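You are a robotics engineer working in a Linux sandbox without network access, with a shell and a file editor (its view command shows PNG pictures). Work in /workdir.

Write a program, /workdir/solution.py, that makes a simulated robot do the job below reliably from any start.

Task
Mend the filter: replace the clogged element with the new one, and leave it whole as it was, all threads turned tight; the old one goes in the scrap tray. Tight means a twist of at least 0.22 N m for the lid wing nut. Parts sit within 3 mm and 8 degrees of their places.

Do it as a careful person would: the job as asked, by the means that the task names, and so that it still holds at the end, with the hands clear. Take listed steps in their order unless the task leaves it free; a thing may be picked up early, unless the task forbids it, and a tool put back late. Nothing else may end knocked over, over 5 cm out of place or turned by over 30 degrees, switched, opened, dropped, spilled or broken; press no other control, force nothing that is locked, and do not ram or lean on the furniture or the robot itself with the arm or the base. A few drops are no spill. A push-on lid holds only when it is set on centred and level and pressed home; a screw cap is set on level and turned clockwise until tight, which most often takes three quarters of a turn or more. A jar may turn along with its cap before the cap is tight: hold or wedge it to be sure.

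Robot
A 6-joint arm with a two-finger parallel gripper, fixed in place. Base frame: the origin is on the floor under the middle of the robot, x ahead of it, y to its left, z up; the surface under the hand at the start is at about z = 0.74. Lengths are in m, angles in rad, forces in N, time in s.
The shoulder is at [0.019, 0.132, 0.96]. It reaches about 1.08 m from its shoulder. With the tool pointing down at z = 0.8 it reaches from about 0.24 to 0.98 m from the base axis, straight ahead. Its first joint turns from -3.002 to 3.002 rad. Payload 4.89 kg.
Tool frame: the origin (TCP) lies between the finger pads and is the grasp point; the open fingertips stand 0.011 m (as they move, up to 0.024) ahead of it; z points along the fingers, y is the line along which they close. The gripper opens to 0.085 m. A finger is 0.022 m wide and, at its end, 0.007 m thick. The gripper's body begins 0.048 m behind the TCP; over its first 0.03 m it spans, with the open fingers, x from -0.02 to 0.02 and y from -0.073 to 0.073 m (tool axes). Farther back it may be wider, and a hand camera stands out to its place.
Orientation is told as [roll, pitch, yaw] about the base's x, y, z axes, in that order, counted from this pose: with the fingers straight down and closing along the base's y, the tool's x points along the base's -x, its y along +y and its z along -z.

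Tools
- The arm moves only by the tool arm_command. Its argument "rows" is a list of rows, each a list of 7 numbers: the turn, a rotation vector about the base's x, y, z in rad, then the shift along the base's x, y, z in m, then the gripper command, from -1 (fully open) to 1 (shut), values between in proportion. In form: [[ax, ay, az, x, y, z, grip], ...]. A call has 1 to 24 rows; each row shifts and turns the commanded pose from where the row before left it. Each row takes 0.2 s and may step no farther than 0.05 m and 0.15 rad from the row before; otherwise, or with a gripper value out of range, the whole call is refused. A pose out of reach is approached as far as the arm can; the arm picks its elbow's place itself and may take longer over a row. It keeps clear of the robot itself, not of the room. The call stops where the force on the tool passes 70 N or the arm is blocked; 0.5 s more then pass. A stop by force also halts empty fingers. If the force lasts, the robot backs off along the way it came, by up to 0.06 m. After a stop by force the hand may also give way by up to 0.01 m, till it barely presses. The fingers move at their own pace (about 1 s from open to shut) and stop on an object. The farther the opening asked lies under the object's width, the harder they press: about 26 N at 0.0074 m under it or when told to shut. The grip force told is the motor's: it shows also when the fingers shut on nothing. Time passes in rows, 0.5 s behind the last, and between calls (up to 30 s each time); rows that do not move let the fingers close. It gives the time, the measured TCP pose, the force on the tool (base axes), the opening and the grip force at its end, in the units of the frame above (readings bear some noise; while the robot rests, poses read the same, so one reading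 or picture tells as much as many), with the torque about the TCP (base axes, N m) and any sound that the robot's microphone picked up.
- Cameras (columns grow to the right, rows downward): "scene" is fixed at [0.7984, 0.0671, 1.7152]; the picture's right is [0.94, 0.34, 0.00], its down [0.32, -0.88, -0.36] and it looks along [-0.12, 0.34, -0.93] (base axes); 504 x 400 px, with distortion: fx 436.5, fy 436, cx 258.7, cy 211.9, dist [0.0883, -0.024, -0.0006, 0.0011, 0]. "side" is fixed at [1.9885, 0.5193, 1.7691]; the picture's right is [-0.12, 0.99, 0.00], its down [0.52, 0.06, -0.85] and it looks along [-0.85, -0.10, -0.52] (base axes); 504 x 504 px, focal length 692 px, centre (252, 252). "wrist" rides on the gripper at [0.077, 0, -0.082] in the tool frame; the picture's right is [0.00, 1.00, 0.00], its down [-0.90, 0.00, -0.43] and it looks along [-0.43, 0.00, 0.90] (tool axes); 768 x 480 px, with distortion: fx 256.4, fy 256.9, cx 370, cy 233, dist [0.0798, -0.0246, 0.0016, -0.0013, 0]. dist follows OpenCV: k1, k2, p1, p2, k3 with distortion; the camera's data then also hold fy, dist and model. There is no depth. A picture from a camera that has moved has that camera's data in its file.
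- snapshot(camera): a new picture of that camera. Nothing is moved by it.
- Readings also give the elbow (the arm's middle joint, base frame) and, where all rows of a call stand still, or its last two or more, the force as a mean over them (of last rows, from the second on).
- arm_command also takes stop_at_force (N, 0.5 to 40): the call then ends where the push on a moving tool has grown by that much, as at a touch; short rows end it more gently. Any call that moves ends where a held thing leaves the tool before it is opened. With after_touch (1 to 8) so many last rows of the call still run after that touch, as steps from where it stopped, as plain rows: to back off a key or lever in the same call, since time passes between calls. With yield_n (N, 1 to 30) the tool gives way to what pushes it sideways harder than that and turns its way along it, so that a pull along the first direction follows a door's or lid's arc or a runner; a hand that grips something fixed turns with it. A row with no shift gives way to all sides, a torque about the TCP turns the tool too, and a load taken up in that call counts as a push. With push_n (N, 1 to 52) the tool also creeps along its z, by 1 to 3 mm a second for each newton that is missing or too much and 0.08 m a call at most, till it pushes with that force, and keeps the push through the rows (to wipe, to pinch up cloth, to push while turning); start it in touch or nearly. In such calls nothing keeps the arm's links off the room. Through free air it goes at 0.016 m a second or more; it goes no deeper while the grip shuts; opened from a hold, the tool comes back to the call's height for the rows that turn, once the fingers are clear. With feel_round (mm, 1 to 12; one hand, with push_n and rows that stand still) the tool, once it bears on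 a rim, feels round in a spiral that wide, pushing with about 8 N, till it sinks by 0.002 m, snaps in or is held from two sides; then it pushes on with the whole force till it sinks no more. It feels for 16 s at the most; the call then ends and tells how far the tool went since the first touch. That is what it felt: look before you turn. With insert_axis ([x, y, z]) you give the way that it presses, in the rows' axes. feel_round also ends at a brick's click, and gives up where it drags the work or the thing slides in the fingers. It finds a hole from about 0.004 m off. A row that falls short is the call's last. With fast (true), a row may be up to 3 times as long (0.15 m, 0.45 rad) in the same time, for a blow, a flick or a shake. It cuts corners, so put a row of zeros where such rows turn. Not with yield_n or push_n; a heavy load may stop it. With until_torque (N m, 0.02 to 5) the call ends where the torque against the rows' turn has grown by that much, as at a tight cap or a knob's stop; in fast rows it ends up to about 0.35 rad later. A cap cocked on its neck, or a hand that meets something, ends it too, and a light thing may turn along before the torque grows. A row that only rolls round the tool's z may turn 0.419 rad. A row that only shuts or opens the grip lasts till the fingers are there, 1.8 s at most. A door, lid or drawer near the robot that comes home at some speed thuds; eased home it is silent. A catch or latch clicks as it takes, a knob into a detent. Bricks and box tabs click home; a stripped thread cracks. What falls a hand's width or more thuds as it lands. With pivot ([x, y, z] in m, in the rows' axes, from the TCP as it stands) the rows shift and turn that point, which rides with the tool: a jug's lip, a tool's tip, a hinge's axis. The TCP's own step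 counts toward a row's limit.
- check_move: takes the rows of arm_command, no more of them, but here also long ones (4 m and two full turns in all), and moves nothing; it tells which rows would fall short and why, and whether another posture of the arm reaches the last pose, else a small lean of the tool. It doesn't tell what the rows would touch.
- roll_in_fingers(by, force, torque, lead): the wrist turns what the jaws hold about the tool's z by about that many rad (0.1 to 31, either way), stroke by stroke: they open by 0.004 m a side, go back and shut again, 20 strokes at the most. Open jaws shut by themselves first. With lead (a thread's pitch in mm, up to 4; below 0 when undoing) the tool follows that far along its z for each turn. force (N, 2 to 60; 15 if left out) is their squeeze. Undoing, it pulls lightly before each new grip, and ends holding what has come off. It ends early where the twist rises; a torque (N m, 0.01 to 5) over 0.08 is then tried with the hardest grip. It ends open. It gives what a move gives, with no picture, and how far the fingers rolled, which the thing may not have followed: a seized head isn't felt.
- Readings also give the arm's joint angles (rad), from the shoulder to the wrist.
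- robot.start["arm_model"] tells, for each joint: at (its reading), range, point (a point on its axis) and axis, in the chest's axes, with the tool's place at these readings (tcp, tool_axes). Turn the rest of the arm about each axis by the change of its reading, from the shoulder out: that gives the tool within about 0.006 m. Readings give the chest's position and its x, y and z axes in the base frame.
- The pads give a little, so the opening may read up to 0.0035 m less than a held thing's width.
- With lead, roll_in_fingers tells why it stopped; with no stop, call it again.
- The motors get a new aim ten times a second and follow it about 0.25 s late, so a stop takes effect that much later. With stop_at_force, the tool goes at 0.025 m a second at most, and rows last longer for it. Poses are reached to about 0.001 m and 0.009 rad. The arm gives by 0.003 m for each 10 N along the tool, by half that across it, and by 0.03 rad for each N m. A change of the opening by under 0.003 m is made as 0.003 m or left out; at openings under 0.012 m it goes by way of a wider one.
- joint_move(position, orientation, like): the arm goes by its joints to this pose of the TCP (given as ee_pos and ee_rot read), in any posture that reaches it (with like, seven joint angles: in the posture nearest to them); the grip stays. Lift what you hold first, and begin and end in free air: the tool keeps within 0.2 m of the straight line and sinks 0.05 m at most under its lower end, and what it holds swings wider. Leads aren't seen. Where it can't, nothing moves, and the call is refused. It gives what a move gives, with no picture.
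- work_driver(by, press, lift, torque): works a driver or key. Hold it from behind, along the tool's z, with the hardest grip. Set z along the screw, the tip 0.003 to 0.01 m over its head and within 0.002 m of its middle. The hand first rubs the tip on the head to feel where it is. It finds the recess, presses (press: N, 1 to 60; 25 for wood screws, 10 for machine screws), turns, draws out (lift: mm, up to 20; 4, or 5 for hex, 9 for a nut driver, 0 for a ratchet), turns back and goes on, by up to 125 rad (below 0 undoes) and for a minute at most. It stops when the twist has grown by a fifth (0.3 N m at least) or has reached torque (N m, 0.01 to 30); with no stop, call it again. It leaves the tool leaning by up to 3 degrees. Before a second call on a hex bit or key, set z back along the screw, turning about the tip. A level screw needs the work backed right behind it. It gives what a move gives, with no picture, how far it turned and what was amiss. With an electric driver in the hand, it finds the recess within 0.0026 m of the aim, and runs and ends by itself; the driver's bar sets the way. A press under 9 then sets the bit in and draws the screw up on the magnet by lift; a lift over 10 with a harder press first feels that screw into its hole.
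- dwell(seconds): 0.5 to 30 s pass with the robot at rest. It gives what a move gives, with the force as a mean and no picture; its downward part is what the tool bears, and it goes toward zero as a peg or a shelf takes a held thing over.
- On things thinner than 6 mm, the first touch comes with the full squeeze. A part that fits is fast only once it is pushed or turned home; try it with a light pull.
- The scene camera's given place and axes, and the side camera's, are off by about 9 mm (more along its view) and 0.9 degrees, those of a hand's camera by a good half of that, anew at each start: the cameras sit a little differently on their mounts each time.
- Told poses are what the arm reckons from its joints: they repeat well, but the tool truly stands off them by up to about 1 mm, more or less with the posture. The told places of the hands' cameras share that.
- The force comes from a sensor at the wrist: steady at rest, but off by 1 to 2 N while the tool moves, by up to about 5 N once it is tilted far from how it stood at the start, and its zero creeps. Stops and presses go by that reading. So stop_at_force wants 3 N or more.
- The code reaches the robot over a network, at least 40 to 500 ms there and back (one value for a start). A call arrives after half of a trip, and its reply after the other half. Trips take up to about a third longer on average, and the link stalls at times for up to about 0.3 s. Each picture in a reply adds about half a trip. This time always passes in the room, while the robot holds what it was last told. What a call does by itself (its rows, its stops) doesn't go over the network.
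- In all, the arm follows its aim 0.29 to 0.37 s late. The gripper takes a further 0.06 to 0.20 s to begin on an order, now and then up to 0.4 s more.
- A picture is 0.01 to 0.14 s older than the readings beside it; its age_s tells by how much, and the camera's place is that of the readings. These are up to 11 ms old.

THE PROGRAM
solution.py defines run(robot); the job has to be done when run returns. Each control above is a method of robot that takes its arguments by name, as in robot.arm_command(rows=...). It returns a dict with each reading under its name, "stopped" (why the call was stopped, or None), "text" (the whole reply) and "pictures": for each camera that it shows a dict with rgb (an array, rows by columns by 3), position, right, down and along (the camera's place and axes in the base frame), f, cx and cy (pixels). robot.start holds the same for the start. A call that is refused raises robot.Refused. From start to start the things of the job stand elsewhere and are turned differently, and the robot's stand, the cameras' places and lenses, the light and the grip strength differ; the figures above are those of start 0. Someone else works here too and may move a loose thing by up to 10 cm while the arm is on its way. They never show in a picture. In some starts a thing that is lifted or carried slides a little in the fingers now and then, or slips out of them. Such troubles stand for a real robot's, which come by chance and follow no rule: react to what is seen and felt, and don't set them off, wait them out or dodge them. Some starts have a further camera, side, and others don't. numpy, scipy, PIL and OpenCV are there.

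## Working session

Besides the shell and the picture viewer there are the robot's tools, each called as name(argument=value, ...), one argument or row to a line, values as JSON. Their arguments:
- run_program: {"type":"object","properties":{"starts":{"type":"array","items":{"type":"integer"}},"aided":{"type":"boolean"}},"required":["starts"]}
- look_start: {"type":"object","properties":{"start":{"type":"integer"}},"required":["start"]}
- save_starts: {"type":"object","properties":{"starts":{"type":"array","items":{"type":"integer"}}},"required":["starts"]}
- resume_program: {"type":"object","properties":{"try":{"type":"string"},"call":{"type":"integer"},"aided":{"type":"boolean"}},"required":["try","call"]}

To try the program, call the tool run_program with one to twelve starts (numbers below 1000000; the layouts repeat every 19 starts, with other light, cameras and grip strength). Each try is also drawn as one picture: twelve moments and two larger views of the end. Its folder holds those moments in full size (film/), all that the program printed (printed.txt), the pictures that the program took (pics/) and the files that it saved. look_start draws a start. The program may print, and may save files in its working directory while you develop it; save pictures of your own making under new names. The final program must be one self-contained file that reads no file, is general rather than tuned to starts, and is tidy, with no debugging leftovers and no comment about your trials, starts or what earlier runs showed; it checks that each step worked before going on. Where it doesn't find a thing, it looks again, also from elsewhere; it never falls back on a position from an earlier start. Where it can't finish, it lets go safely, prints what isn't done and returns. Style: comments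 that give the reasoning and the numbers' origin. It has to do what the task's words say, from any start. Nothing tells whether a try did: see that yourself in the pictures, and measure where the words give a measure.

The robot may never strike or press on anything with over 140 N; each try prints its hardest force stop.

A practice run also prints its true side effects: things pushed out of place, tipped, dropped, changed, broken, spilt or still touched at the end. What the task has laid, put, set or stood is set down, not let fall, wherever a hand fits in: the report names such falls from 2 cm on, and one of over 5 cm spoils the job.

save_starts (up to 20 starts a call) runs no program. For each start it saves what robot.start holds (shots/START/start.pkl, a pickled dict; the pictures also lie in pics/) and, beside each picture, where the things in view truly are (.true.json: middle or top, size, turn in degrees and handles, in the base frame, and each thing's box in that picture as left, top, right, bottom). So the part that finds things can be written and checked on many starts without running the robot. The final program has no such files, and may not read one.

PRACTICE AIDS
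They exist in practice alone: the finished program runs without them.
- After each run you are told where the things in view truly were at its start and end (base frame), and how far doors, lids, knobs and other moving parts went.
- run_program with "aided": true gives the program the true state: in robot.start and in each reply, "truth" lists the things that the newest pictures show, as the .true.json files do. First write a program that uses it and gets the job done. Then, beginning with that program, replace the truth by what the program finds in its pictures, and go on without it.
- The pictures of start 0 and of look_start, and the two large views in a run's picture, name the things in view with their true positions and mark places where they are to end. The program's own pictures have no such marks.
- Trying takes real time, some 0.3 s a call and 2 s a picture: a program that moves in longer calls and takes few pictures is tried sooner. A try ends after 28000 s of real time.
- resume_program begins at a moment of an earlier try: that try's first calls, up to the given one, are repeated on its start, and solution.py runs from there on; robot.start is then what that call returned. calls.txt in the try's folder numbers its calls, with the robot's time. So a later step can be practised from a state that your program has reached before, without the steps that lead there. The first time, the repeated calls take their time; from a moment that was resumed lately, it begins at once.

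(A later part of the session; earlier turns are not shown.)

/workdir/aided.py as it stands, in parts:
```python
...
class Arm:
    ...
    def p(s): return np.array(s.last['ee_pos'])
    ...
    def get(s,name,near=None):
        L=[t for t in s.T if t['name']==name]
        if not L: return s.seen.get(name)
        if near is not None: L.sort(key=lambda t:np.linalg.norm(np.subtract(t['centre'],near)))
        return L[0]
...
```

View /workdir/c.png

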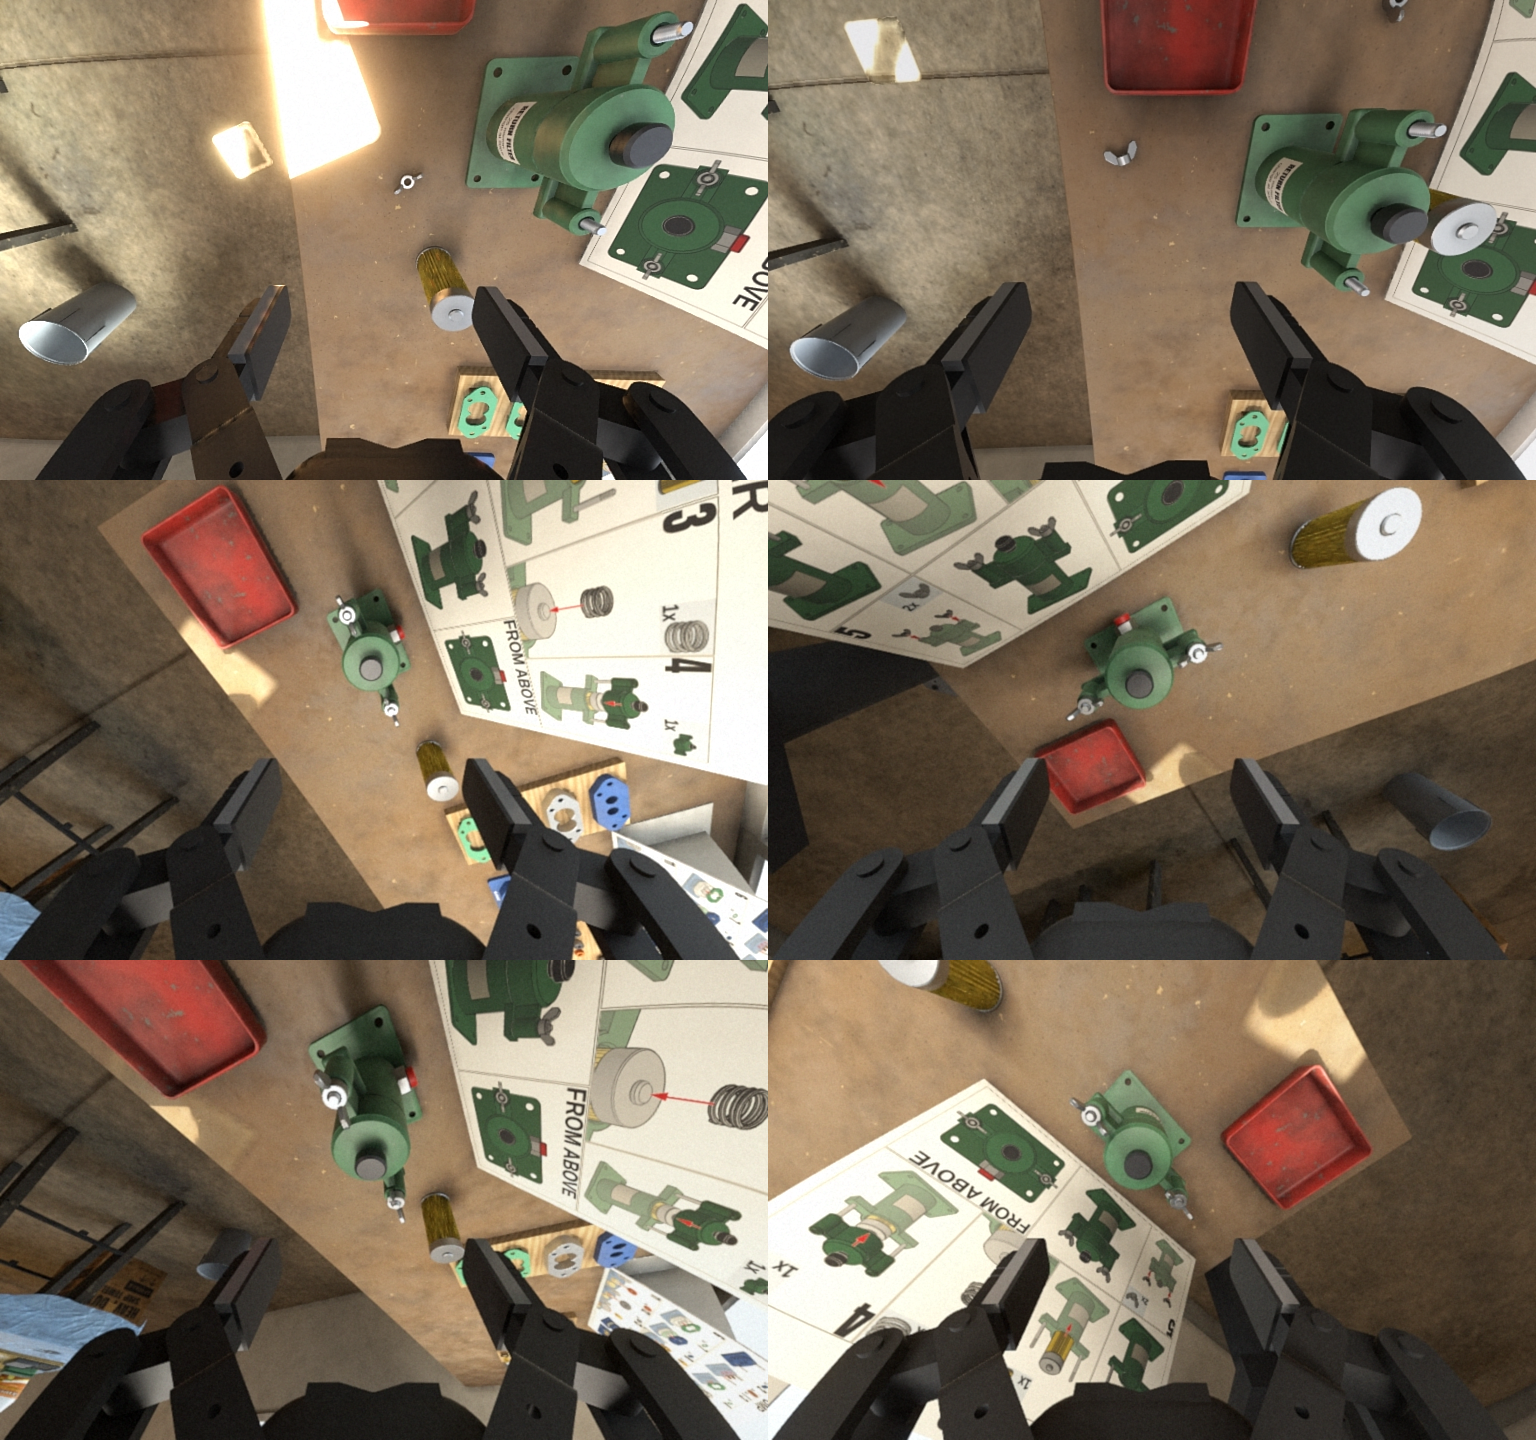

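```bash
cd /workdir; ls; ls runs; wc -l aided.py lib.py; cat aided.py
```

```text
aided.py
c.png
c2.png
crop.py
exp.py
lib.py
m1.png
m2.png
pics
runs
shots
solution.py
start0
tab.py
tr.py
002_start0
003_start0
004_start0
005_start0
006_start0
007_start0
008_start0
009_start0
010_start0
011_start1
012_start2
012_start3
012_start4
012_start5
  212 aided.py
   46 lib.py
  258 total
import numpy as np, pickle
from scipy.spatial.transform import Rotation as Rot
np.set_printoptions(precision=4,suppress=True,linewidth=200)
PI=np.pi
R0=np.diag([-1.,1,-1])
def rot_of(r): return Rot.from_euler('xyz',r['ee_rot']).as_matrix()@R0
def Rz(a): return Rot.from_rotvec([0,0,a]).as_matrix()
def G(w): return float(np.clip(1-2*w/0.085,-1,1))
def wrap(a,p=2*PI): return (a+p/2)%p-p/2
class Lost(Exception): pass
class Arm:
    def __init__(s,robot):
        s.r=robot; s.last=robot.start; s.g=-1.; s.cp=s.p; s.yaw=0.; s.tilt=np.zeros(3); s.n=0; s.meta=[]; s.held=None; s.seen={}
    @property
    def p(s): return np.array(s.last['ee_pos'])
    @property
    def F(s):
        for l in s.last['text'].split('\n'):
            if l.startswith('mean force'): return np.array(eval(l.split(':')[1]))
        return np.array(s.last['contact_force'])
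    def Rof(s,yaw,tilt): return Rz(yaw)@Rot.from_rotvec(tilt).as_matrix()@R0
    def watch(s,tag):
        l=s.last
        extra=[x for x in l['text'].split('\n') if x.split(':')[0] not in ('time','ee_pos','ee_rot','contact_force','moment','width','grasp_force','joint angles','elbow','chest position','chest axes',"joints allow a turn about the tool's z of",'mean force') and 'as much as' not in x]
        if extra: print(s.n,'NOTE',tag,extra)
        s.trace.append((s.n,tag,{k:l[k] for k in ('time','ee_pos','ee_rot','contact_force','moment','width','grasp_force','stopped')},l.get('truth')))
    trace=[]
    def send(s,rows,tag='',**k):
        rows=[[float(x) for x in r] for r in rows]
        for i in range(0,len(rows),24):
            s.last=s.r.arm_command(rows=rows[i:i+24],**k); s.n+=1; s.watch(tag)
            if s.last['stopped']: break
        return s.last['stopped']
    def go(s,p=None,yaw=None,tilt=None,step=0.035,hold=0,astep=0.4,**k):
        p=s.cp if p is None else np.array(p,float); yaw=s.yaw if yaw is None else yaw; tilt=s.tilt if tilt is None else np.array(tilt,float)
        d=p-s.cp; pure=not d.any() and not tilt.any() and not s.tilt.any()
        n=int(max(1,np.ceil(np.linalg.norm(d)/step),np.ceil((abs(yaw-s.yaw)+np.linalg.norm(tilt-s.tilt))/(astep if pure else 0.14))))
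        Rs=[s.Rof(s.yaw+(yaw-s.yaw)*t,s.tilt+(tilt-s.tilt)*t) for t in np.linspace(0,1,n+1)]
        rows=[[*Rot.from_matrix(b@a.T).as_rotvec(),*(d/n),s.g] for a,b in zip(Rs,Rs[1:])]+[[0]*6+[s.g]]*hold
        st=s.send(rows,'go',**k)
        if st:
            if d.any(): p=s.cp+d*np.clip((s.p-s.cp)@d/(d@d),0,1)
            if yaw!=s.yaw: 
                q=s.last['joint angles']; y=s.last['ee_rot'][2]; yaw=y+2*PI*round((q[0]-q[6]-y)/(2*PI))
        s.cp,s.yaw,s.tilt=p,yaw,tilt
        return st
    def z(s,z,**k): return s.go([s.cp[0],s.cp[1],z],**k)
    def dz(s,d,**k): return s.z(s.cp[2]+d,**k)
    def grip(s,w): s.g=G(w); s.send([[0]*6+[s.g]],'grip'); return s.last['width']
    def trim(s):
        e=s.p-s.cp; s.cp=s.cp+0.5*e*[1,1,0]
    def snap(s,tag,c='wrist'):
        r=s.r.snapshot(camera=c); s.n+=1
        s.meta.append(dict(tag=tag,cam=c,n=s.n,truth=r.get('truth'),yaw=s.yaw,**{k:s.last[k] for k in ('ee_pos','ee_rot','width','time')}))
        s.T=r['truth']
        for t in s.T:
            if t['name'] in('lid wing nut','scrap') : continue
            o=s.seen.get(t['name'])
            if o is not None and t['name']!=s.held and np.linalg.norm(np.subtract(o['centre'],t['centre']))>0.004: print(s.n,'MOVED',tag,t['name'],o['centre'],o['yaw'],'->',t['centre'],t['yaw'],t['tilt'])
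            s.seen[t['name']]=t
        return r
    def get(s,name,near=None):
        L=[t for t in s.T if t['name']==name]
        if not L: return s.seen.get(name)
        if near is not None: L.sort(key=lambda t:np.linalg.norm(np.subtract(t['centre'],near)))
        return L[0]
def q1(p): return np.arctan2(p[1],p[0]-0.06)-np.arcsin(0.133/np.hypot(p[0]-0.06,p[1]))
def near_yaw(y,p,period=2*PI): return q1(p)+wrap(y-q1(p),period)
HAND=[(0,0,.02,0),(0,.03,.02,0.0),(0,-.03,.02,0.0),(0,.055,.025,.04),(0,-.055,.025,.04),(-.077,0,.04,.05),(0,0,.045,.05)]
class Job:
    def __init__(s,robot):
        s.a=Arm(robot); s.obs={}
    def clear(s,p,yaw,skip=()):
        m=1
        for dx,dy,r,h in HAND:
            q=p[:2]+(Rz(yaw)@[dx,dy,0])[:2]
            for k,L in s.obs.items():
                if k in skip: continue
                for x,y,rr,top in L:
                    if top>p[2]+(h or -0.025)-0.005: m=min(m,np.hypot(q[0]-x,q[1]-y)-r-rr)
        return m
    def house(s):
        t=s.a.get('filter lid') if s.lid_on else None
        if t is None:
            t=s.a.get('filter housing'); y=np.radians(t['yaw']); c=np.array(t['centre'])-Rz(y)@[0,0.0028,0]
        else: c=np.array(t['centre'],float)
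        s.hy=np.radians(t['yaw']); s.hc=c*[1,1,0]
        s.obs['h']=[(*s.P(x,0,0)[:2],r,0.9) for x,r in((0,.05),(.05,.035),(-.05,.035))]
    def P(s,x,y,z): return s.hc+Rz(s.hy)@[x,y,z]
    def spot(s,r,yaws):
        best=None
        for x in np.arange(-0.2,0.29,0.02):
            for y in np.arange(-0.18,0.11,0.02):
                p=s.P(x,y,0.765)
                if np.hypot(*p[:2])>0.9: continue
                room=min(np.hypot(p[0]-o[0],p[1]-o[1])-o[2] for L in s.obs.values() for o in L)-r
                for yw in yaws:
                    sc=min(room,s.clear(p,yw),0.04)-0.05*np.hypot(x,y)
                    if best is None or sc>best[0]: best=(sc,p,yw)
        return best[1:]
    def inhand(s,name,tag):
        a=s.a; a.snap(tag+':'+name); t=a.get(name,a.p)
        d=Rz(a.yaw).T@(np.array(t['centre'])-a.p)
        print(a.n,'hold',tag,name,np.round(d*1000,1),'yaw',round(np.degrees(wrap(np.radians(t['yaw'])-a.yaw,PI))),'tilt',t['tilt'],'w',a.last['width'],'F',a.F)
        if a.last['width']<0.01 or np.linalg.norm(d)>0.1: raise Lost(name)
        return t
    def park(s,name,key,r,top,H):
        a=s.a; a.held=name
        t=s.inhand(name,'lifted')
        p,yw=s.spot(r,[y for y in a.yaw+PI*np.arange(-2,3) if abs(y-q1(s.hc))<2.6])
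        a.go([p[0],p[1],a.cp[2]],yw); t=s.inhand(name,'over')
        a.dz(0.74+0.012-t['foot_top_z'][0]); t=s.inhand(name,'low')
        a.dz(-0.03,stop_at_force=4); a.grip(a.last['width']+0.02); a.snap('released:'+name); a.z(0.83); a.snap('parked:'+name); a.held=None
        s.obs[key]=[(p[0],p[1],r,top)]; a.z(0.95); return p,yw
    def find(s,name,key,p,yw,zs,w):
        a=s.a; a.g=G(w)
        a.go([p[0],p[1],0.95],yw); a.snap('seek:'+name)
        for z in zs:
            t=a.get(name,p); q=np.array(t['centre'])
            if np.linalg.norm((q-p)[:2])>0.004: print(a.n,'MOVED',name,p,q,t['yaw'],t['tilt'])
            p=q
            if name in('filter lid','lid wing nut'): yw=near_yaw(np.radians(t['yaw']),p,PI); ys=[y for y in (yw-PI,yw,yw+PI) if abs(y-q1(p))<2.9]
            else: ys=q1(p)+np.arange(-6,7)*0.4
            yw=max(ys,key=lambda y:min(0.03,s.clear(np.array([p[0],p[1],zs[-1]]),y,[key]))-0.001*abs(y-a.yaw))
            a.go([p[0],p[1],a.cp[2]],yw); a.z(z); a.trim(); a.snap('near:'+name)
        t=a.get(name,p); q=np.array(t['centre'])
        if np.linalg.norm((q-p)[:2])>0.004: print(a.n,'MOVED LATE',name,p,q); a.z(0.95); return s.find(name,key,q,yw,zs,w)
        a.grip(0); a.held=name; s.obs.pop(key,None)
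    def unscrew(s,sx):
        a=s.a; a.g=G(0.03)
        n=s.P(sx,0,0); y0=near_yaw(s.hy,n,PI); y0=y0-PI if y0>q1(n)-0.3 else y0
        if y0<q1(n)-2.95: y0+=PI
        a.go(n+[0,0,0.95],y0); a.snap('over stud'); s.house(); n=s.P(sx,0,0); z=0.902
        for i in range(14):
            a.go(n+[0,0,z+0.025]); a.go(yaw=y0); a.z(z)
            if i in(0,1,5): a.snap('at nut')
            a.grip(0); a.go(yaw=y0+PI+(0.3 if i==0 else 0),hold=2); F=a.F
            n=n+np.clip(F*[1,1,0]*0.00005,-3e-4,3e-4)
            if i>=5:
                a.dz(0.003,hold=3); dF=a.F[2]; 
                if a.p[2]>a.cp[2]-0.0012 and dF>-2: break
                a.dz(-0.003)
            a.grip(0.03); a.dz(0.025); z+=0.0005
        print(a.n,'off after',i+1,F)
        a.z(0.95)
    def screw(s,sx):
        a=s.a; name='lid wing nut'
        a.z(0.95); s.inhand(name,'lifted')
        n=s.P(sx,0,0); y0=near_yaw(s.hy,n,PI); y0=y0+PI if y0<q1(n)+0.3 else y0
        a.go(n+[0,0,0.95],y0); s.inhand(name,'over'); s.house(); n=s.P(sx,0,0); a.go(n+[0,0,0.925]); a.trim(); t=s.inhand(name,'low')
        a.go(a.cp+(n-t['centre'])*[1,1,0]*(np.linalg.norm((n-t['centre'])[:2])>0.0011)-[0,0,0.002])
        a.dz(-0.03,stop_at_force=3); t=s.inhand(name,'on'); a.dz(-0.001); z=0.906; a.held=None
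        for i in range(14):
            st=a.go(yaw=y0-PI,until_torque=0.15,astep=0.2); F=a.F
            n=n+np.clip(F*[1,1,0]*0.00005,-3e-4,3e-4)
            if st or (i>5 and a.last['moment'][2]>0.15): break
            a.grip(0.03); a.dz(0.025); a.go(yaw=y0); z-=0.0005; a.go(n+[0,0,z+0.02]); a.z(z)
            if i in (0,4): a.snap('at nut')
            a.grip(0)
        print(a.n,'seated after',i,a.yaw-y0,a.last['moment'],a.last['stopped'])
        M=[]
        for j in range(20):
            if a.yaw<q1(n)-2.9:
                y=a.yaw+0.43+PI; a.grip(0.03); a.dz(0.025); a.go(yaw=y); a.dz(-0.025); a.grip(0)
            a.go(yaw=a.yaw-0.08); M.append(a.last['moment'][2])
            if M[-1]>0.4: break
        a.go(hold=4); print(a.n,'tight',M,a.last['moment'][2]); a.snap('tight')
        a.grip(0.035); a.z(0.95)
    def run(s):
        a=s.a; a.T=a.r.start['truth']; s.lid_on=True; s.house()
        q=q1(s.hc); a.z(1.11)
        for k,(dy,z,tl,off) in enumerate([(0,1.08,0,0),(-1.6,1.03,0,0),(-1.6,1.03,0.35,0.03),(0,1.0,-0.35,-0.03),(1.5,1.03,0,0),(2.8,1.03,0,0),(2.8,0.96,0,0),(1.2,0.95,0,0),(-0.4,0.95,0,0)]):
            a.go(s.hc+Rz(q+dy)@[off,0,z],q+dy,[0,tl,0]); a.trim(); a.snap('survey'); 
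        s.house(); a.snap('scene','scene')
        t=a.get('scrap tray'); s.obs['tray']=[(*t['centre'][:2],0.095,0.775)]
        t=a.get('new element'); s.obs['new']=[(*t['centre'][:2],0.025,0.852)]
        s.obs['leaf']=[(*s.P(x,0.19+0.05*k,0)[:2],0.02,0.8+0.08*k) for x in np.arange(-.22,.25,.03) for k in range(3)]
        print('leaflet',Rz(s.hy).T@(a.get('return filter leaflet')['centre']-s.hc),a.get('return filter leaflet'))
        N=[]
        for sx in(-0.058,0.058):
            s.unscrew(sx); N.append(s.park('lid wing nut','n%g'%sx,0.025,0.761,0))
        def onhouse(name,w,z,up):
            a.g=G(w); y=near_yaw(s.hy,s.hc,PI); a.go(s.P(0,0,0.95),y); a.trim(); a.snap('on house:'+name); s.house()
            t=a.get(name); a.go([*t['centre'][:2],0.92],near_yaw(s.hy,s.hc,PI)); a.snap('on house:'+name); a.z(z); a.snap('at:'+name); a.grip(0); a.held=name; a.snap('gripped:'+name); a.z(up,step=0.02)
        onhouse('filter lid',0.085,0.866,0.95); s.lid_on=False; L=s.park('filter lid','lid',0.07,0.8,0)
        onhouse('filter spring',0.04,0.885,0.95); S=s.park('filter spring','spring',0.02,0.753,0)
        name='clogged element'
        onhouse(name,0.07,0.864,1.02); s.inhand(name,'lifted'); c=a.get('scrap tray')['centre']
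        a.go([c[0],c[1],1.02]); t=s.inhand(name,'over'); c=a.get('scrap tray')['centre']; a.go([c[0],c[1],1.02]); a.dz(0.757-t['foot_top_z'][0]); s.inhand(name,'low'); a.dz(-0.03,stop_at_force=4); a.grip(0.07); a.z(0.95); a.snap('parked:'+name); a.held=None
        s.obs['old']=[(c[0],c[1],0.025,0.856)]
        def insert(name,up,foot,w,force):
            a.z(up,step=0.025); t=s.inhand(name,'lifted')
            y=near_yaw(s.hy-wrap(np.radians(t['yaw'])-a.yaw,PI)*(name=='filter lid'),s.hc,PI)
            if name=='filter lid' and abs(wrap(np.radians(t['yaw'])+y-a.yaw-s.hy))>1: y+=PI if y<q1(s.hc) else -PI
            a.go(s.P(0,0,up),y); a.trim(); t=s.inhand(name,'over'); s.house()
            a.go(s.P(0,0,a.cp[2]+foot-t['foot_top_z'][0])); t=s.inhand(name,'low')
            e=(s.hc-t['centre'])*[1,1,0]
            if np.linalg.norm(e)>0.0011: a.go(a.cp+e)
            a.dz(-0.12,stop_at_force=force,step=0.02); s.inhand(name,'on'); a.grip(w); a.z(0.93); a.snap('done:'+name); a.held=None; a.z(0.95)
        s.find('new element','new',np.array(a.get('new element')['centre']),a.yaw,[0.91,0.852],0.075); insert('new element',1.02,0.852,0.07,5)
        s.find('filter spring','spring',*S,[0.82,0.765],0.045); insert('filter spring',0.95,0.872,0.04,3)
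        s.find('filter lid','lid',*L,[0.85,0.766],0.085); insert('filter lid',0.96,0.897,0.085,6); s.lid_on=True
        for sx,n in zip((-0.058,0.058),N):
            s.find('lid wing nut','n%g'%sx,*n,[0.82,0.765],0.035); s.screw(sx)
        a.g=-1; a.go(s.P(0,0,0.96)); a.snap('end')
def run(robot):
    Arm.trace=[]
    j=Job(robot)
    try: j.run()
    except Lost as e:
        print('LOST',e); a=j.a; a.z(max(a.cp[2],0.98)); a.grip(0.085); a.snap('lost'); a.snap('lost','scene'); print([t for t in a.T if t['name']==str(e)])
    finally: pickle.dump((j.a.meta,Arm.trace),open('meta.pkl','wb'))
```

View /workdir/start0/pics/000_scene.png

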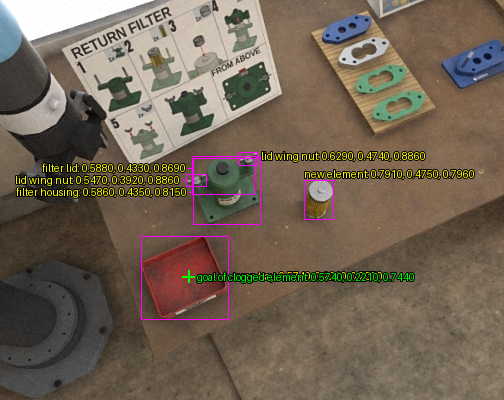

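View /workdir/start0/pics/000_wrist.png

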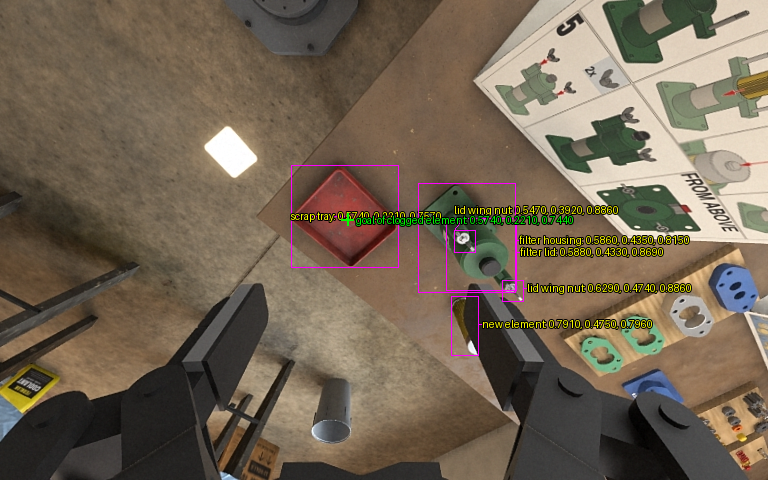

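```bash
cd /workdir; python3 - <<'E'
import pickle,glob,json
m,t=pickle.load(open('runs/012_start3/meta.pkl','rb'))
P=sorted(p for p in glob.glob('runs/012_start3/pics/*.png') if '/000_' not in p)
print(len(P),len(m))
print([(p.split('/')[-1][:3],e['tag']) for p,e in zip(P,m)])
print(open(P[0][:-4]+'.json').read())
for x in m[0]['truth']: print(x)
s=pickle.load(open('shots/3/start.pkl','rb'))
print(s.keys()); print(s['arm_model']); print({k:(v if k!='rgb' else v.shape) for k,v in s['pictures']['wrist'].items()}); print(s['text'])
E
cat crop.py
```

```text
99 99
[('003', 'survey'), ('006', 'survey'), ('008', 'survey'), ('011', 'survey'), ('013', 'survey'), ('016', 'survey'), ('018', 'survey'), ('020', 'survey'), ('023', 'survey'), ('024', 'scene'), ('026', 'over stud'), ('031', 'at nut'), ('041', 'at nut'), ('078', 'at nut'), ('117', 'lifted:lid wing nut'), ('120', 'over:lid wing nut'), ('122', 'low:lid wing nut'), ('125', 'released:lid wing nut'), ('127', 'parked:lid wing nut'), ('131', 'over stud'), ('136', 'at nut'), ('145', 'at nut'), ('178', 'at nut'), ('214', 'lifted:lid wing nut'), ('216', 'over:lid wing nut'), ('218', 'low:lid wing nut'), ('221', 'released:lid wing nut'), ('223', 'parked:lid wing nut'), ('227', 'on house:filter lid'), ('229', 'on house:filter lid'), ('231', 'at:filter lid'), ('233', 'gripped:filter lid'), ('235', 'lifted:filter lid'), ('237', 'over:filter lid'), ('239', 'low:filter lid'), ('242', 'released:filter lid'), ('245', 'parked:filter lid'), ('248', 'on house:filter spring'), ('250', 'on house:filter spring'), ('252', 'at:filter spring'), ('254', 'gripped:filter spring'), ('256', 'lifted:filter spring'), ('258', 'over:filter spring'), ('261', 'low:filter spring'), ('264', 'released:filter spring'), ('266', 'parked:filter spring'), ('269',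 'on house:clogged element'), ('271', 'on house:clogged element'), ('273', 'at:clogged element'), ('275', 'gripped:clogged element'), ('277', 'lifted:clogged element'), ('280', 'over:clogged element'), ('283', 'low:clogged element'), ('287', 'parked:clogged element'), ('289', 'seek:new element'), ('292', 'near:new element'), ('295', 'near:new element'), ('299', 'lifted:new element'), ('301', 'over:new element'), ('303', 'low:new element'), ('305', 'on:new element'), ('308', 'done:new element'), ('312', 'seek:filter spring'), ('315', 'near:filter spring'), ('318', 'near:filter spring'), ('321', 'lifted:filter spring'), ('323', 'over:filter spring'), ('325', 'low:filter spring'), ('327', 'on:filter spring'), ('330', 'done:filter spring'), ('334', 'seek:filter lid'), ('337', 'near:filter lid'), ('340', 'near:filter lid'), ('343', 'lifted:filter lid'), ('345', 'over:filter lid'), ('347', 'low:filter lid'), ('349', 'on:filter lid'), ('352', 'done:filter lid'), ('356', 'seek:lid wing nut'), ('359', 'near:lid wing nut'), ('362', 'near:lid wing nut'), ('365', 'lifted:lid wing nut'), ('367', 'over:lid wing nut'), ('369', 'low:lid wing nut'), ('372', 'on:lid wing nut'), ('381', 'at nut'), ('412', 'at nut'), ('443', 'tight'), ('447', 'seek:lid wing nut'), ('450', 'near:lid wing nut'), ('453', 'near:lid wing nut'), ('456', 'lifted:lid wing nut'), ('458', 'over:lid wing nut'), ('460', 'low:lid wing nut'), ('463', 'on:lid wing nut'), ('472', 'at nut'), ('502', 'at nut'), ('549', 'tight'), ('553', 'end')]
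{"position": [0.481, 0.2999, 1.1619], "right": [-0.3547, 0.935, -0.0017], "down": [0.8445, 0.3211, 0.4286], "along": [0.4013, 0.1506, -0.9035], "f": 256.4, "cx": 370.0, "cy": 233.0, "fy": 256.9, "dist": [0.0798, -0.0246, 0.0016, -0.0013, 0], "model": "radial", "age_s": 0.029}
{'name': 'new element', 'centre': [0.678, 0.313, 0.796], 'size': [0.05, 0.049, 0.112], 'yaw': 15.0, 'tilt': 0, 'foot_top_z': [0.74, 0.852]}
{'name': 'filter lid', 'centre': [0.553, 0.327, 0.869], 'size': [0.138, 0.068, 0.058], 'yaw': 45.0, 'tilt': 0, 'foot_top_z': [0.84, 0.898]}
{'name': 'lid wing nut', 'centre': [0.512, 0.286, 0.886], 'size': [0.04, 0.017, 0.021], 'yaw': 45.0, 'tilt': 0, 'foot_top_z': [0.876, 0.897]}
{'name': 'lid wing nut', 'centre': [0.594, 0.368, 0.886], 'size': [0.04, 0.017, 0.021], 'yaw': 45.0, 'tilt': 0, 'foot_top_z': [0.876, 0.897]}
{'name': 'scrap', 'top': [0.539, 0.115, 0.744], 'size': [0.144, 0.124], 'yaw': 45.0}
{'name': 'filter housing', 'centre': [0.551, 0.329, 0.815], 'size': [0.14, 0.098, 0.151], 'yaw': 45.0, 'tilt': 0, 'foot_top_z': [0.74, 0.89]}
{'name': 'return filter leaflet', 'centre': [0.361, 0.513, 0.873], 'size': [0.42, 0.193, 0.265], 'yaw': 29.0, 'tilt': 0, 'foot_top_z': [0.74, 1.005]}
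{'name': 'scrap tray', 'centre': [0.539, 0.115, 0.757], 'size': [0.15, 0.13, 0.035], 'yaw': 45.0, 'tilt': 0, 'foot_top_z': [0.74, 0.775]}
dict_keys(['stopped', 'text', 'time', 'ee_pos', 'ee_rot', 'contact_force', 'moment', 'width', 'grasp_force', 'joint angles', 'elbow', 'chest position', 'chest axes', 'pictures', 'arm_model'])
{'at': [-0.46269, 0.0576, 0.0, 1.6647, 1.72194, 1.57097, -0.46251], 'range': [[-2.96706, 2.96706], [-1.65806, 1.95477], [0.0, 0.0], [0.03491, 2.86234], [-1.15192, 4.76475], [-2.96706, 2.96706], [-3.05433, 3.05433]], 'point': [[0.06, 0.0, 0.0], [0.1216, 0.1235, 0.0], [0.1216, 0.1235, 0.0], [0.085, -0.0046, 0.4243], [0.4318, -0.1776, 0.3652], [0.4885, -0.064, 0.3652], [0.5779, -0.1087, 0.2652]], 'axis': [[0.0, 0.0, 1.0], [0.4464, 0.8948, 0.0], [0.0, 0.0, 0.0], [0.4464, 0.8948, 0.0], [-0.4464, -0.8948, 0.0], [-0.8948, 0.4464, 0.0002], [-0.0003, -0.0001, -1.0]], 'slides': [False, False, False, False, False, False, False], 'tcp': [0.5779, -0.1087, 0.1231], 'tool_axes': [[-1.0, 0.0002, 0.0003], [0.0002, 1.0, -0.0001], [-0.0003, -0.0001, -1.0]]}
{'position': array([ 0.5012, -0.1085,  1.1651]), 'right': array([-1.4e-03,  1.0e+00, -1.0e-04]), 'down': array([0.9026, 0.0014, 0.4303]), 'along': array([ 4.303e-01,  5.000e-04, -9.026e-01]), 'f': 256.4, 'cx': 370.0, 'cy': 233.0, 'fy': 256.9, 'dist': array([ 0.0798, -0.0246,  0.0016, -0.0013,  0.    ]), 'model': 'radial', 'age_s': 0.055, 'rgb': (480, 768, 3)}
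time: 0.0
ee_pos: [0.578, -0.1085, 1.0831]
ee_rot: [0.0, 0.0, 0.0]
contact_force: [0.2, -0.1, -0.2]
moment: [0.02, 0.02, 0.0]
width: 0.0853
grasp_force: 0.1
joint angles: [-0.463, 0.058, 0.0, 1.665, 1.723, 1.571, -0.463]
elbow: [0.085, -0.0049, 1.3841]
chest position: [0.0, 0.0001, 0.9599]
chest axes: [[1.0, 0.0002, 0.0], [-0.0002, 1.0, 0.0], [0.0, 0.0, 1.0]]
import sys
from PIL import Image
# usage: crop.py out scale file:x0,y0,x1,y1 ...
out=sys.argv[1]; s=float(sys.argv[2]); ims=[]
for a in sys.argv[3:]:
    f,b=a.split(':'); b=[int(x) for x in b.split(',')]
    im=Image.open(f).convert('RGB').crop(b); ims.append(im.resize((int(im.width*s),int(im.height*s)),Image.BICUBIC))
W=0;rows=[[]]
for im in ims:
    if sum(i.width for i in rows[-1])+im.width>1700 and rows[-1]: rows.append([])
    rows[-1].append(im)
o=Image.new('RGB',(max(sum(i.width for i in r) for r in rows),sum(max(i.height for i in r) for r in rows)))
y=0
for r in rows:
    x=0
    for i in r: o.paste(i,(x,y)); x+=i.width
    y+=max(i.height for i in r)
o.save(out)
```

```bash
cd /workdir; P=runs/012_start3/pics; python3 crop.py c.png 0.72 $(for n in 003 006 008 011 013 016 018 020 023; do echo $P/${n}_wrist.png:0,0,768,480; done); python3 - <<'E'
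import pickle
for i in range(19):
    s=pickle.load(open(f'shots/{i}/start.pkl','rb'))
    w=s['pictures']['wrist']; c=s['pictures']['scene']
    print(i,w['f'],w['cx'],w['cy'],w.get('dist'),w['rgb'].shape,'|',c['f'],c['rgb'].shape,c['position'],list(s['pictures']))
E
```

```text
0 256.4 370.0 233.0 [ 0.0798 -0.0246  0.0016 -0.0013  0.    ] (480, 768, 3) | 436.5 (400, 504, 3) [0.7984 0.0671 1.7152] ['scene', 'wrist', 'side']
1 256.4 370.0 233.0 [ 0.0798 -0.0246  0.0016 -0.0013  0.    ] (480, 768, 3) | 554.5 (400, 504, 3) [ 0.8888 -0.0273  1.6876] ['scene', 'wrist', 'side']
2 256.4 370.0 233.0 [ 0.0798 -0.0246  0.0016 -0.0013  0.    ] (480, 768, 3) | 533.0 (400, 504, 3) [0.8993 0.2284 1.7336] ['scene', 'wrist', 'side']
3 256.4 370.0 233.0 [ 0.0798 -0.0246  0.0016 -0.0013  0.    ] (480, 768, 3) | 427.4 (400, 504, 3) [0.5409 0.0467 1.7288] ['scene', 'wrist', 'side']
4 256.4 370.0 233.0 [ 0.0798 -0.0246  0.0016 -0.0013  0.    ] (480, 768, 3) | 514.9 (400, 504, 3) [0.9068 0.0492 1.7624] ['scene', 'wrist', 'side']
5 256.4 370.0 233.0 [ 0.0798 -0.0246  0.0016 -0.0013  0.    ] (480, 768, 3) | 454.8 (400, 504, 3) [1.082  0.3183 1.6755] ['scene', 'wrist', 'side']
6 256.4 370.0 233.0 [ 0.0798 -0.0246  0.0016 -0.0013  0.    ] (480, 768, 3) | 555.5 (400, 504, 3) [0.9447 0.0744 1.7262] ['scene', 'wrist', 'side']
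7 256.4 370.0 233.0 [ 0.0798 -0.0246  0.0016 -0.0013  0.    ] (480, 768, 3) | 472.8 (400, 504, 3) [0.746  0.1604 1.7502] ['scene', 'wrist', 'side']
8 256.4 370.0 233.0 [ 0.0798 -0.0246  0.0016 -0.0013  0.    ] (480, 768, 3) | 393.7 (400, 504, 3) [0.714  0.1888 1.7309] ['scene', 'wrist', 'side']
9 256.4 370.0 233.0 [ 0.0798 -0.0246  0.0016 -0.0013  0.    ] (480, 768, 3) | 538.3 (400, 504, 3) [0.6643 0.1423 1.7474] ['scene', 'wrist', 'side']
10 256.4 370.0 233.0 [ 0.0798 -0.0246  0.0016 -0.0013  0.    ] (480, 768, 3) | 555.5 (400, 504, 3) [ 1.0214 -0.0671  2.0344] ['scene', 'wrist', 'side']
11 256.4 370.0 233.0 [ 0.0798 -0.0246  0.0016 -0.0013  0.    ] (480, 768, 3) | 355.8 (400, 504, 3) [0.8329 0.1139 1.7469] ['scene', 'wrist', 'side']
12 256.4 370.0 233.0 [ 0.0798 -0.0246  0.0016 -0.0013  0.    ] (480, 768, 3) | 384.7 (400, 504, 3) [0.9669 0.1993 1.7687] ['scene', 'wrist', 'side']
13 256.4 370.0 233.0 [ 0.0798 -0.0246  0.0016 -0.0013  0.    ] (480, 768, 3) | 429.0 (400, 504, 3) [ 0.6951 -0.0382  1.7044] ['scene', 'wrist', 'side']
14 256.4 370.0 233.0 [ 0.0798 -0.0246  0.0016 -0.0013  0.    ] (480, 768, 3) | 438.5 (400, 504, 3) [0.735  0.0785 1.7282] ['scene', 'wrist', 'side']
15 256.4 370.0 233.0 [ 0.0798 -0.0246  0.0016 -0.0013  0.    ] (480, 768, 3) | 425.7 (400, 504, 3) [ 0.7056 -0.073   1.7137] ['scene', 'wrist', 'side']
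16 256.4 370.0 233.0 [ 0.0798 -0.0246  0.0016 -0.0013  0.    ] (480, 768, 3) | 533.3 (400, 504, 3) [0.9218 0.161  1.7539] ['scene', 'wrist', 'side']
17 256.4 370.0 233.0 [ 0.0798 -0.0246  0.0016 -0.0013  0.    ] (480, 768, 3) | 324.1 (400, 504, 3) [0.7535 0.0539 1.7716] ['scene', 'wrist', 'side']
18 256.4 370.0 233.0 [ 0.0798 -0.0246  0.0016 -0.0013  0.    ] (480, 768, 3) | 424.2 (400, 504, 3) [ 0.8236 -0.0214  1.7519] ['scene', 'wrist', 'side']
```

View /workdir/c.png

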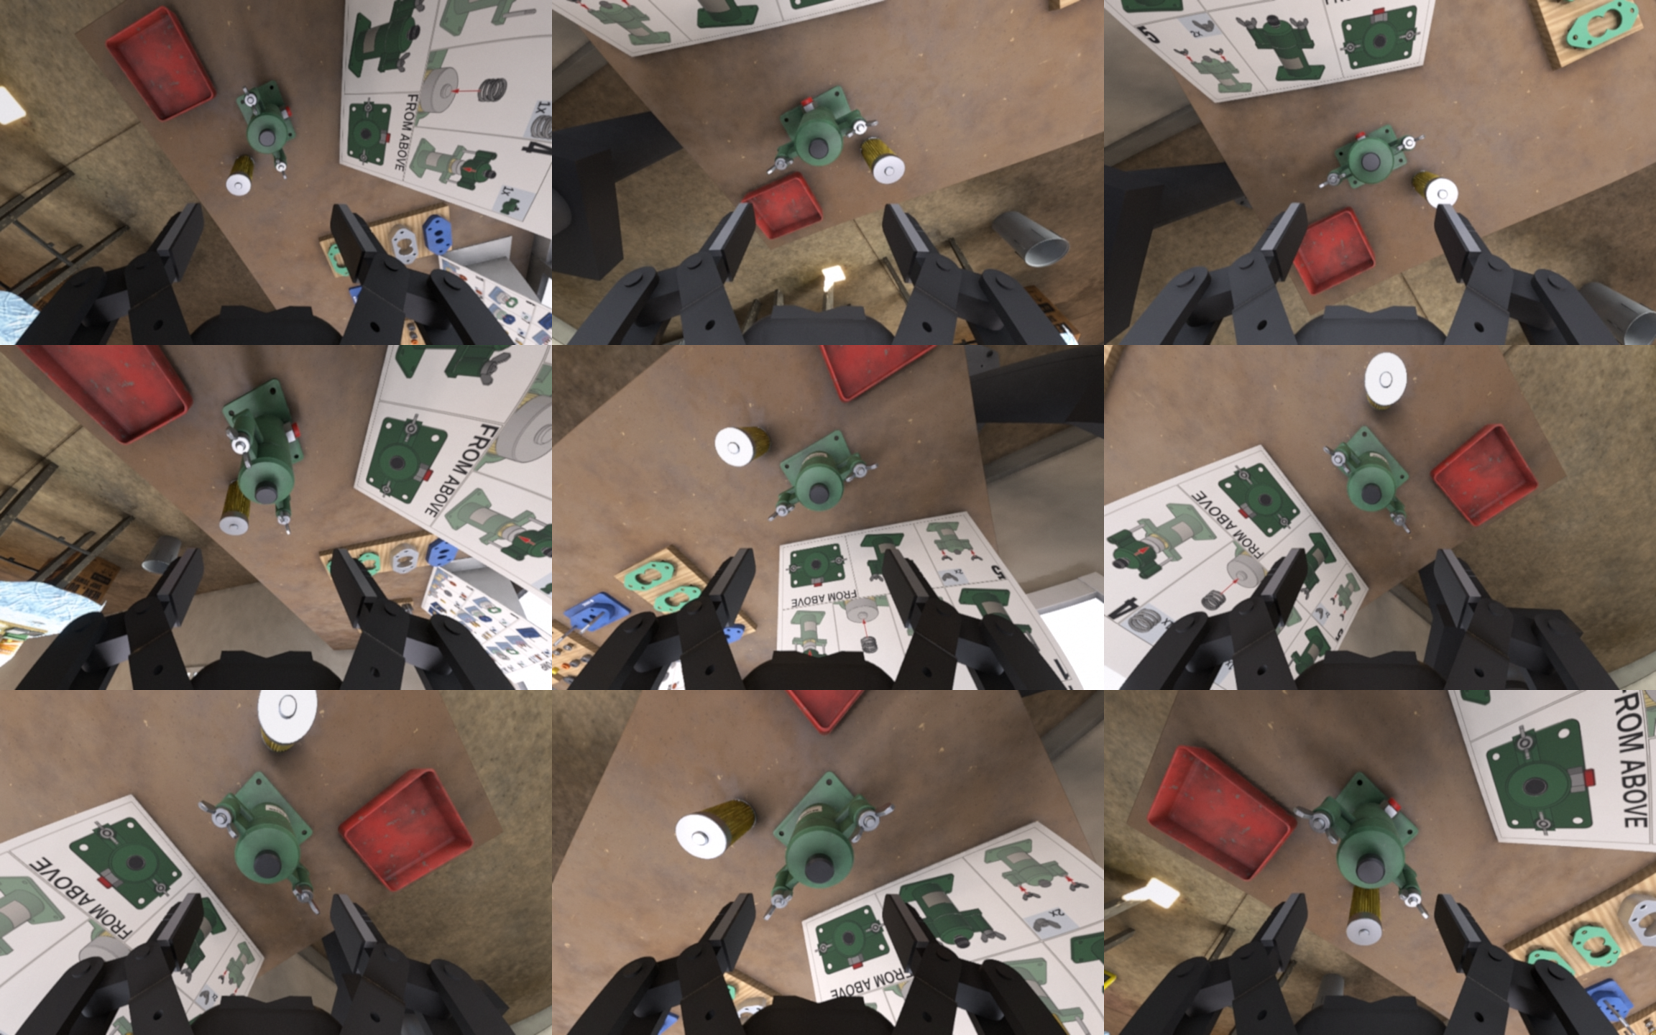

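```bash
cd /workdir; P=runs/012_start3/pics; python3 crop.py c.png 1.15 $(for n in 026 031 117 122 127 227 235 245 248 256 266 269 277 289 295 301 303 308 315 325 337 347 359 369; do echo $P/${n}_wrist.png:250,160,490,400; done)
```

```text
(no output)
```

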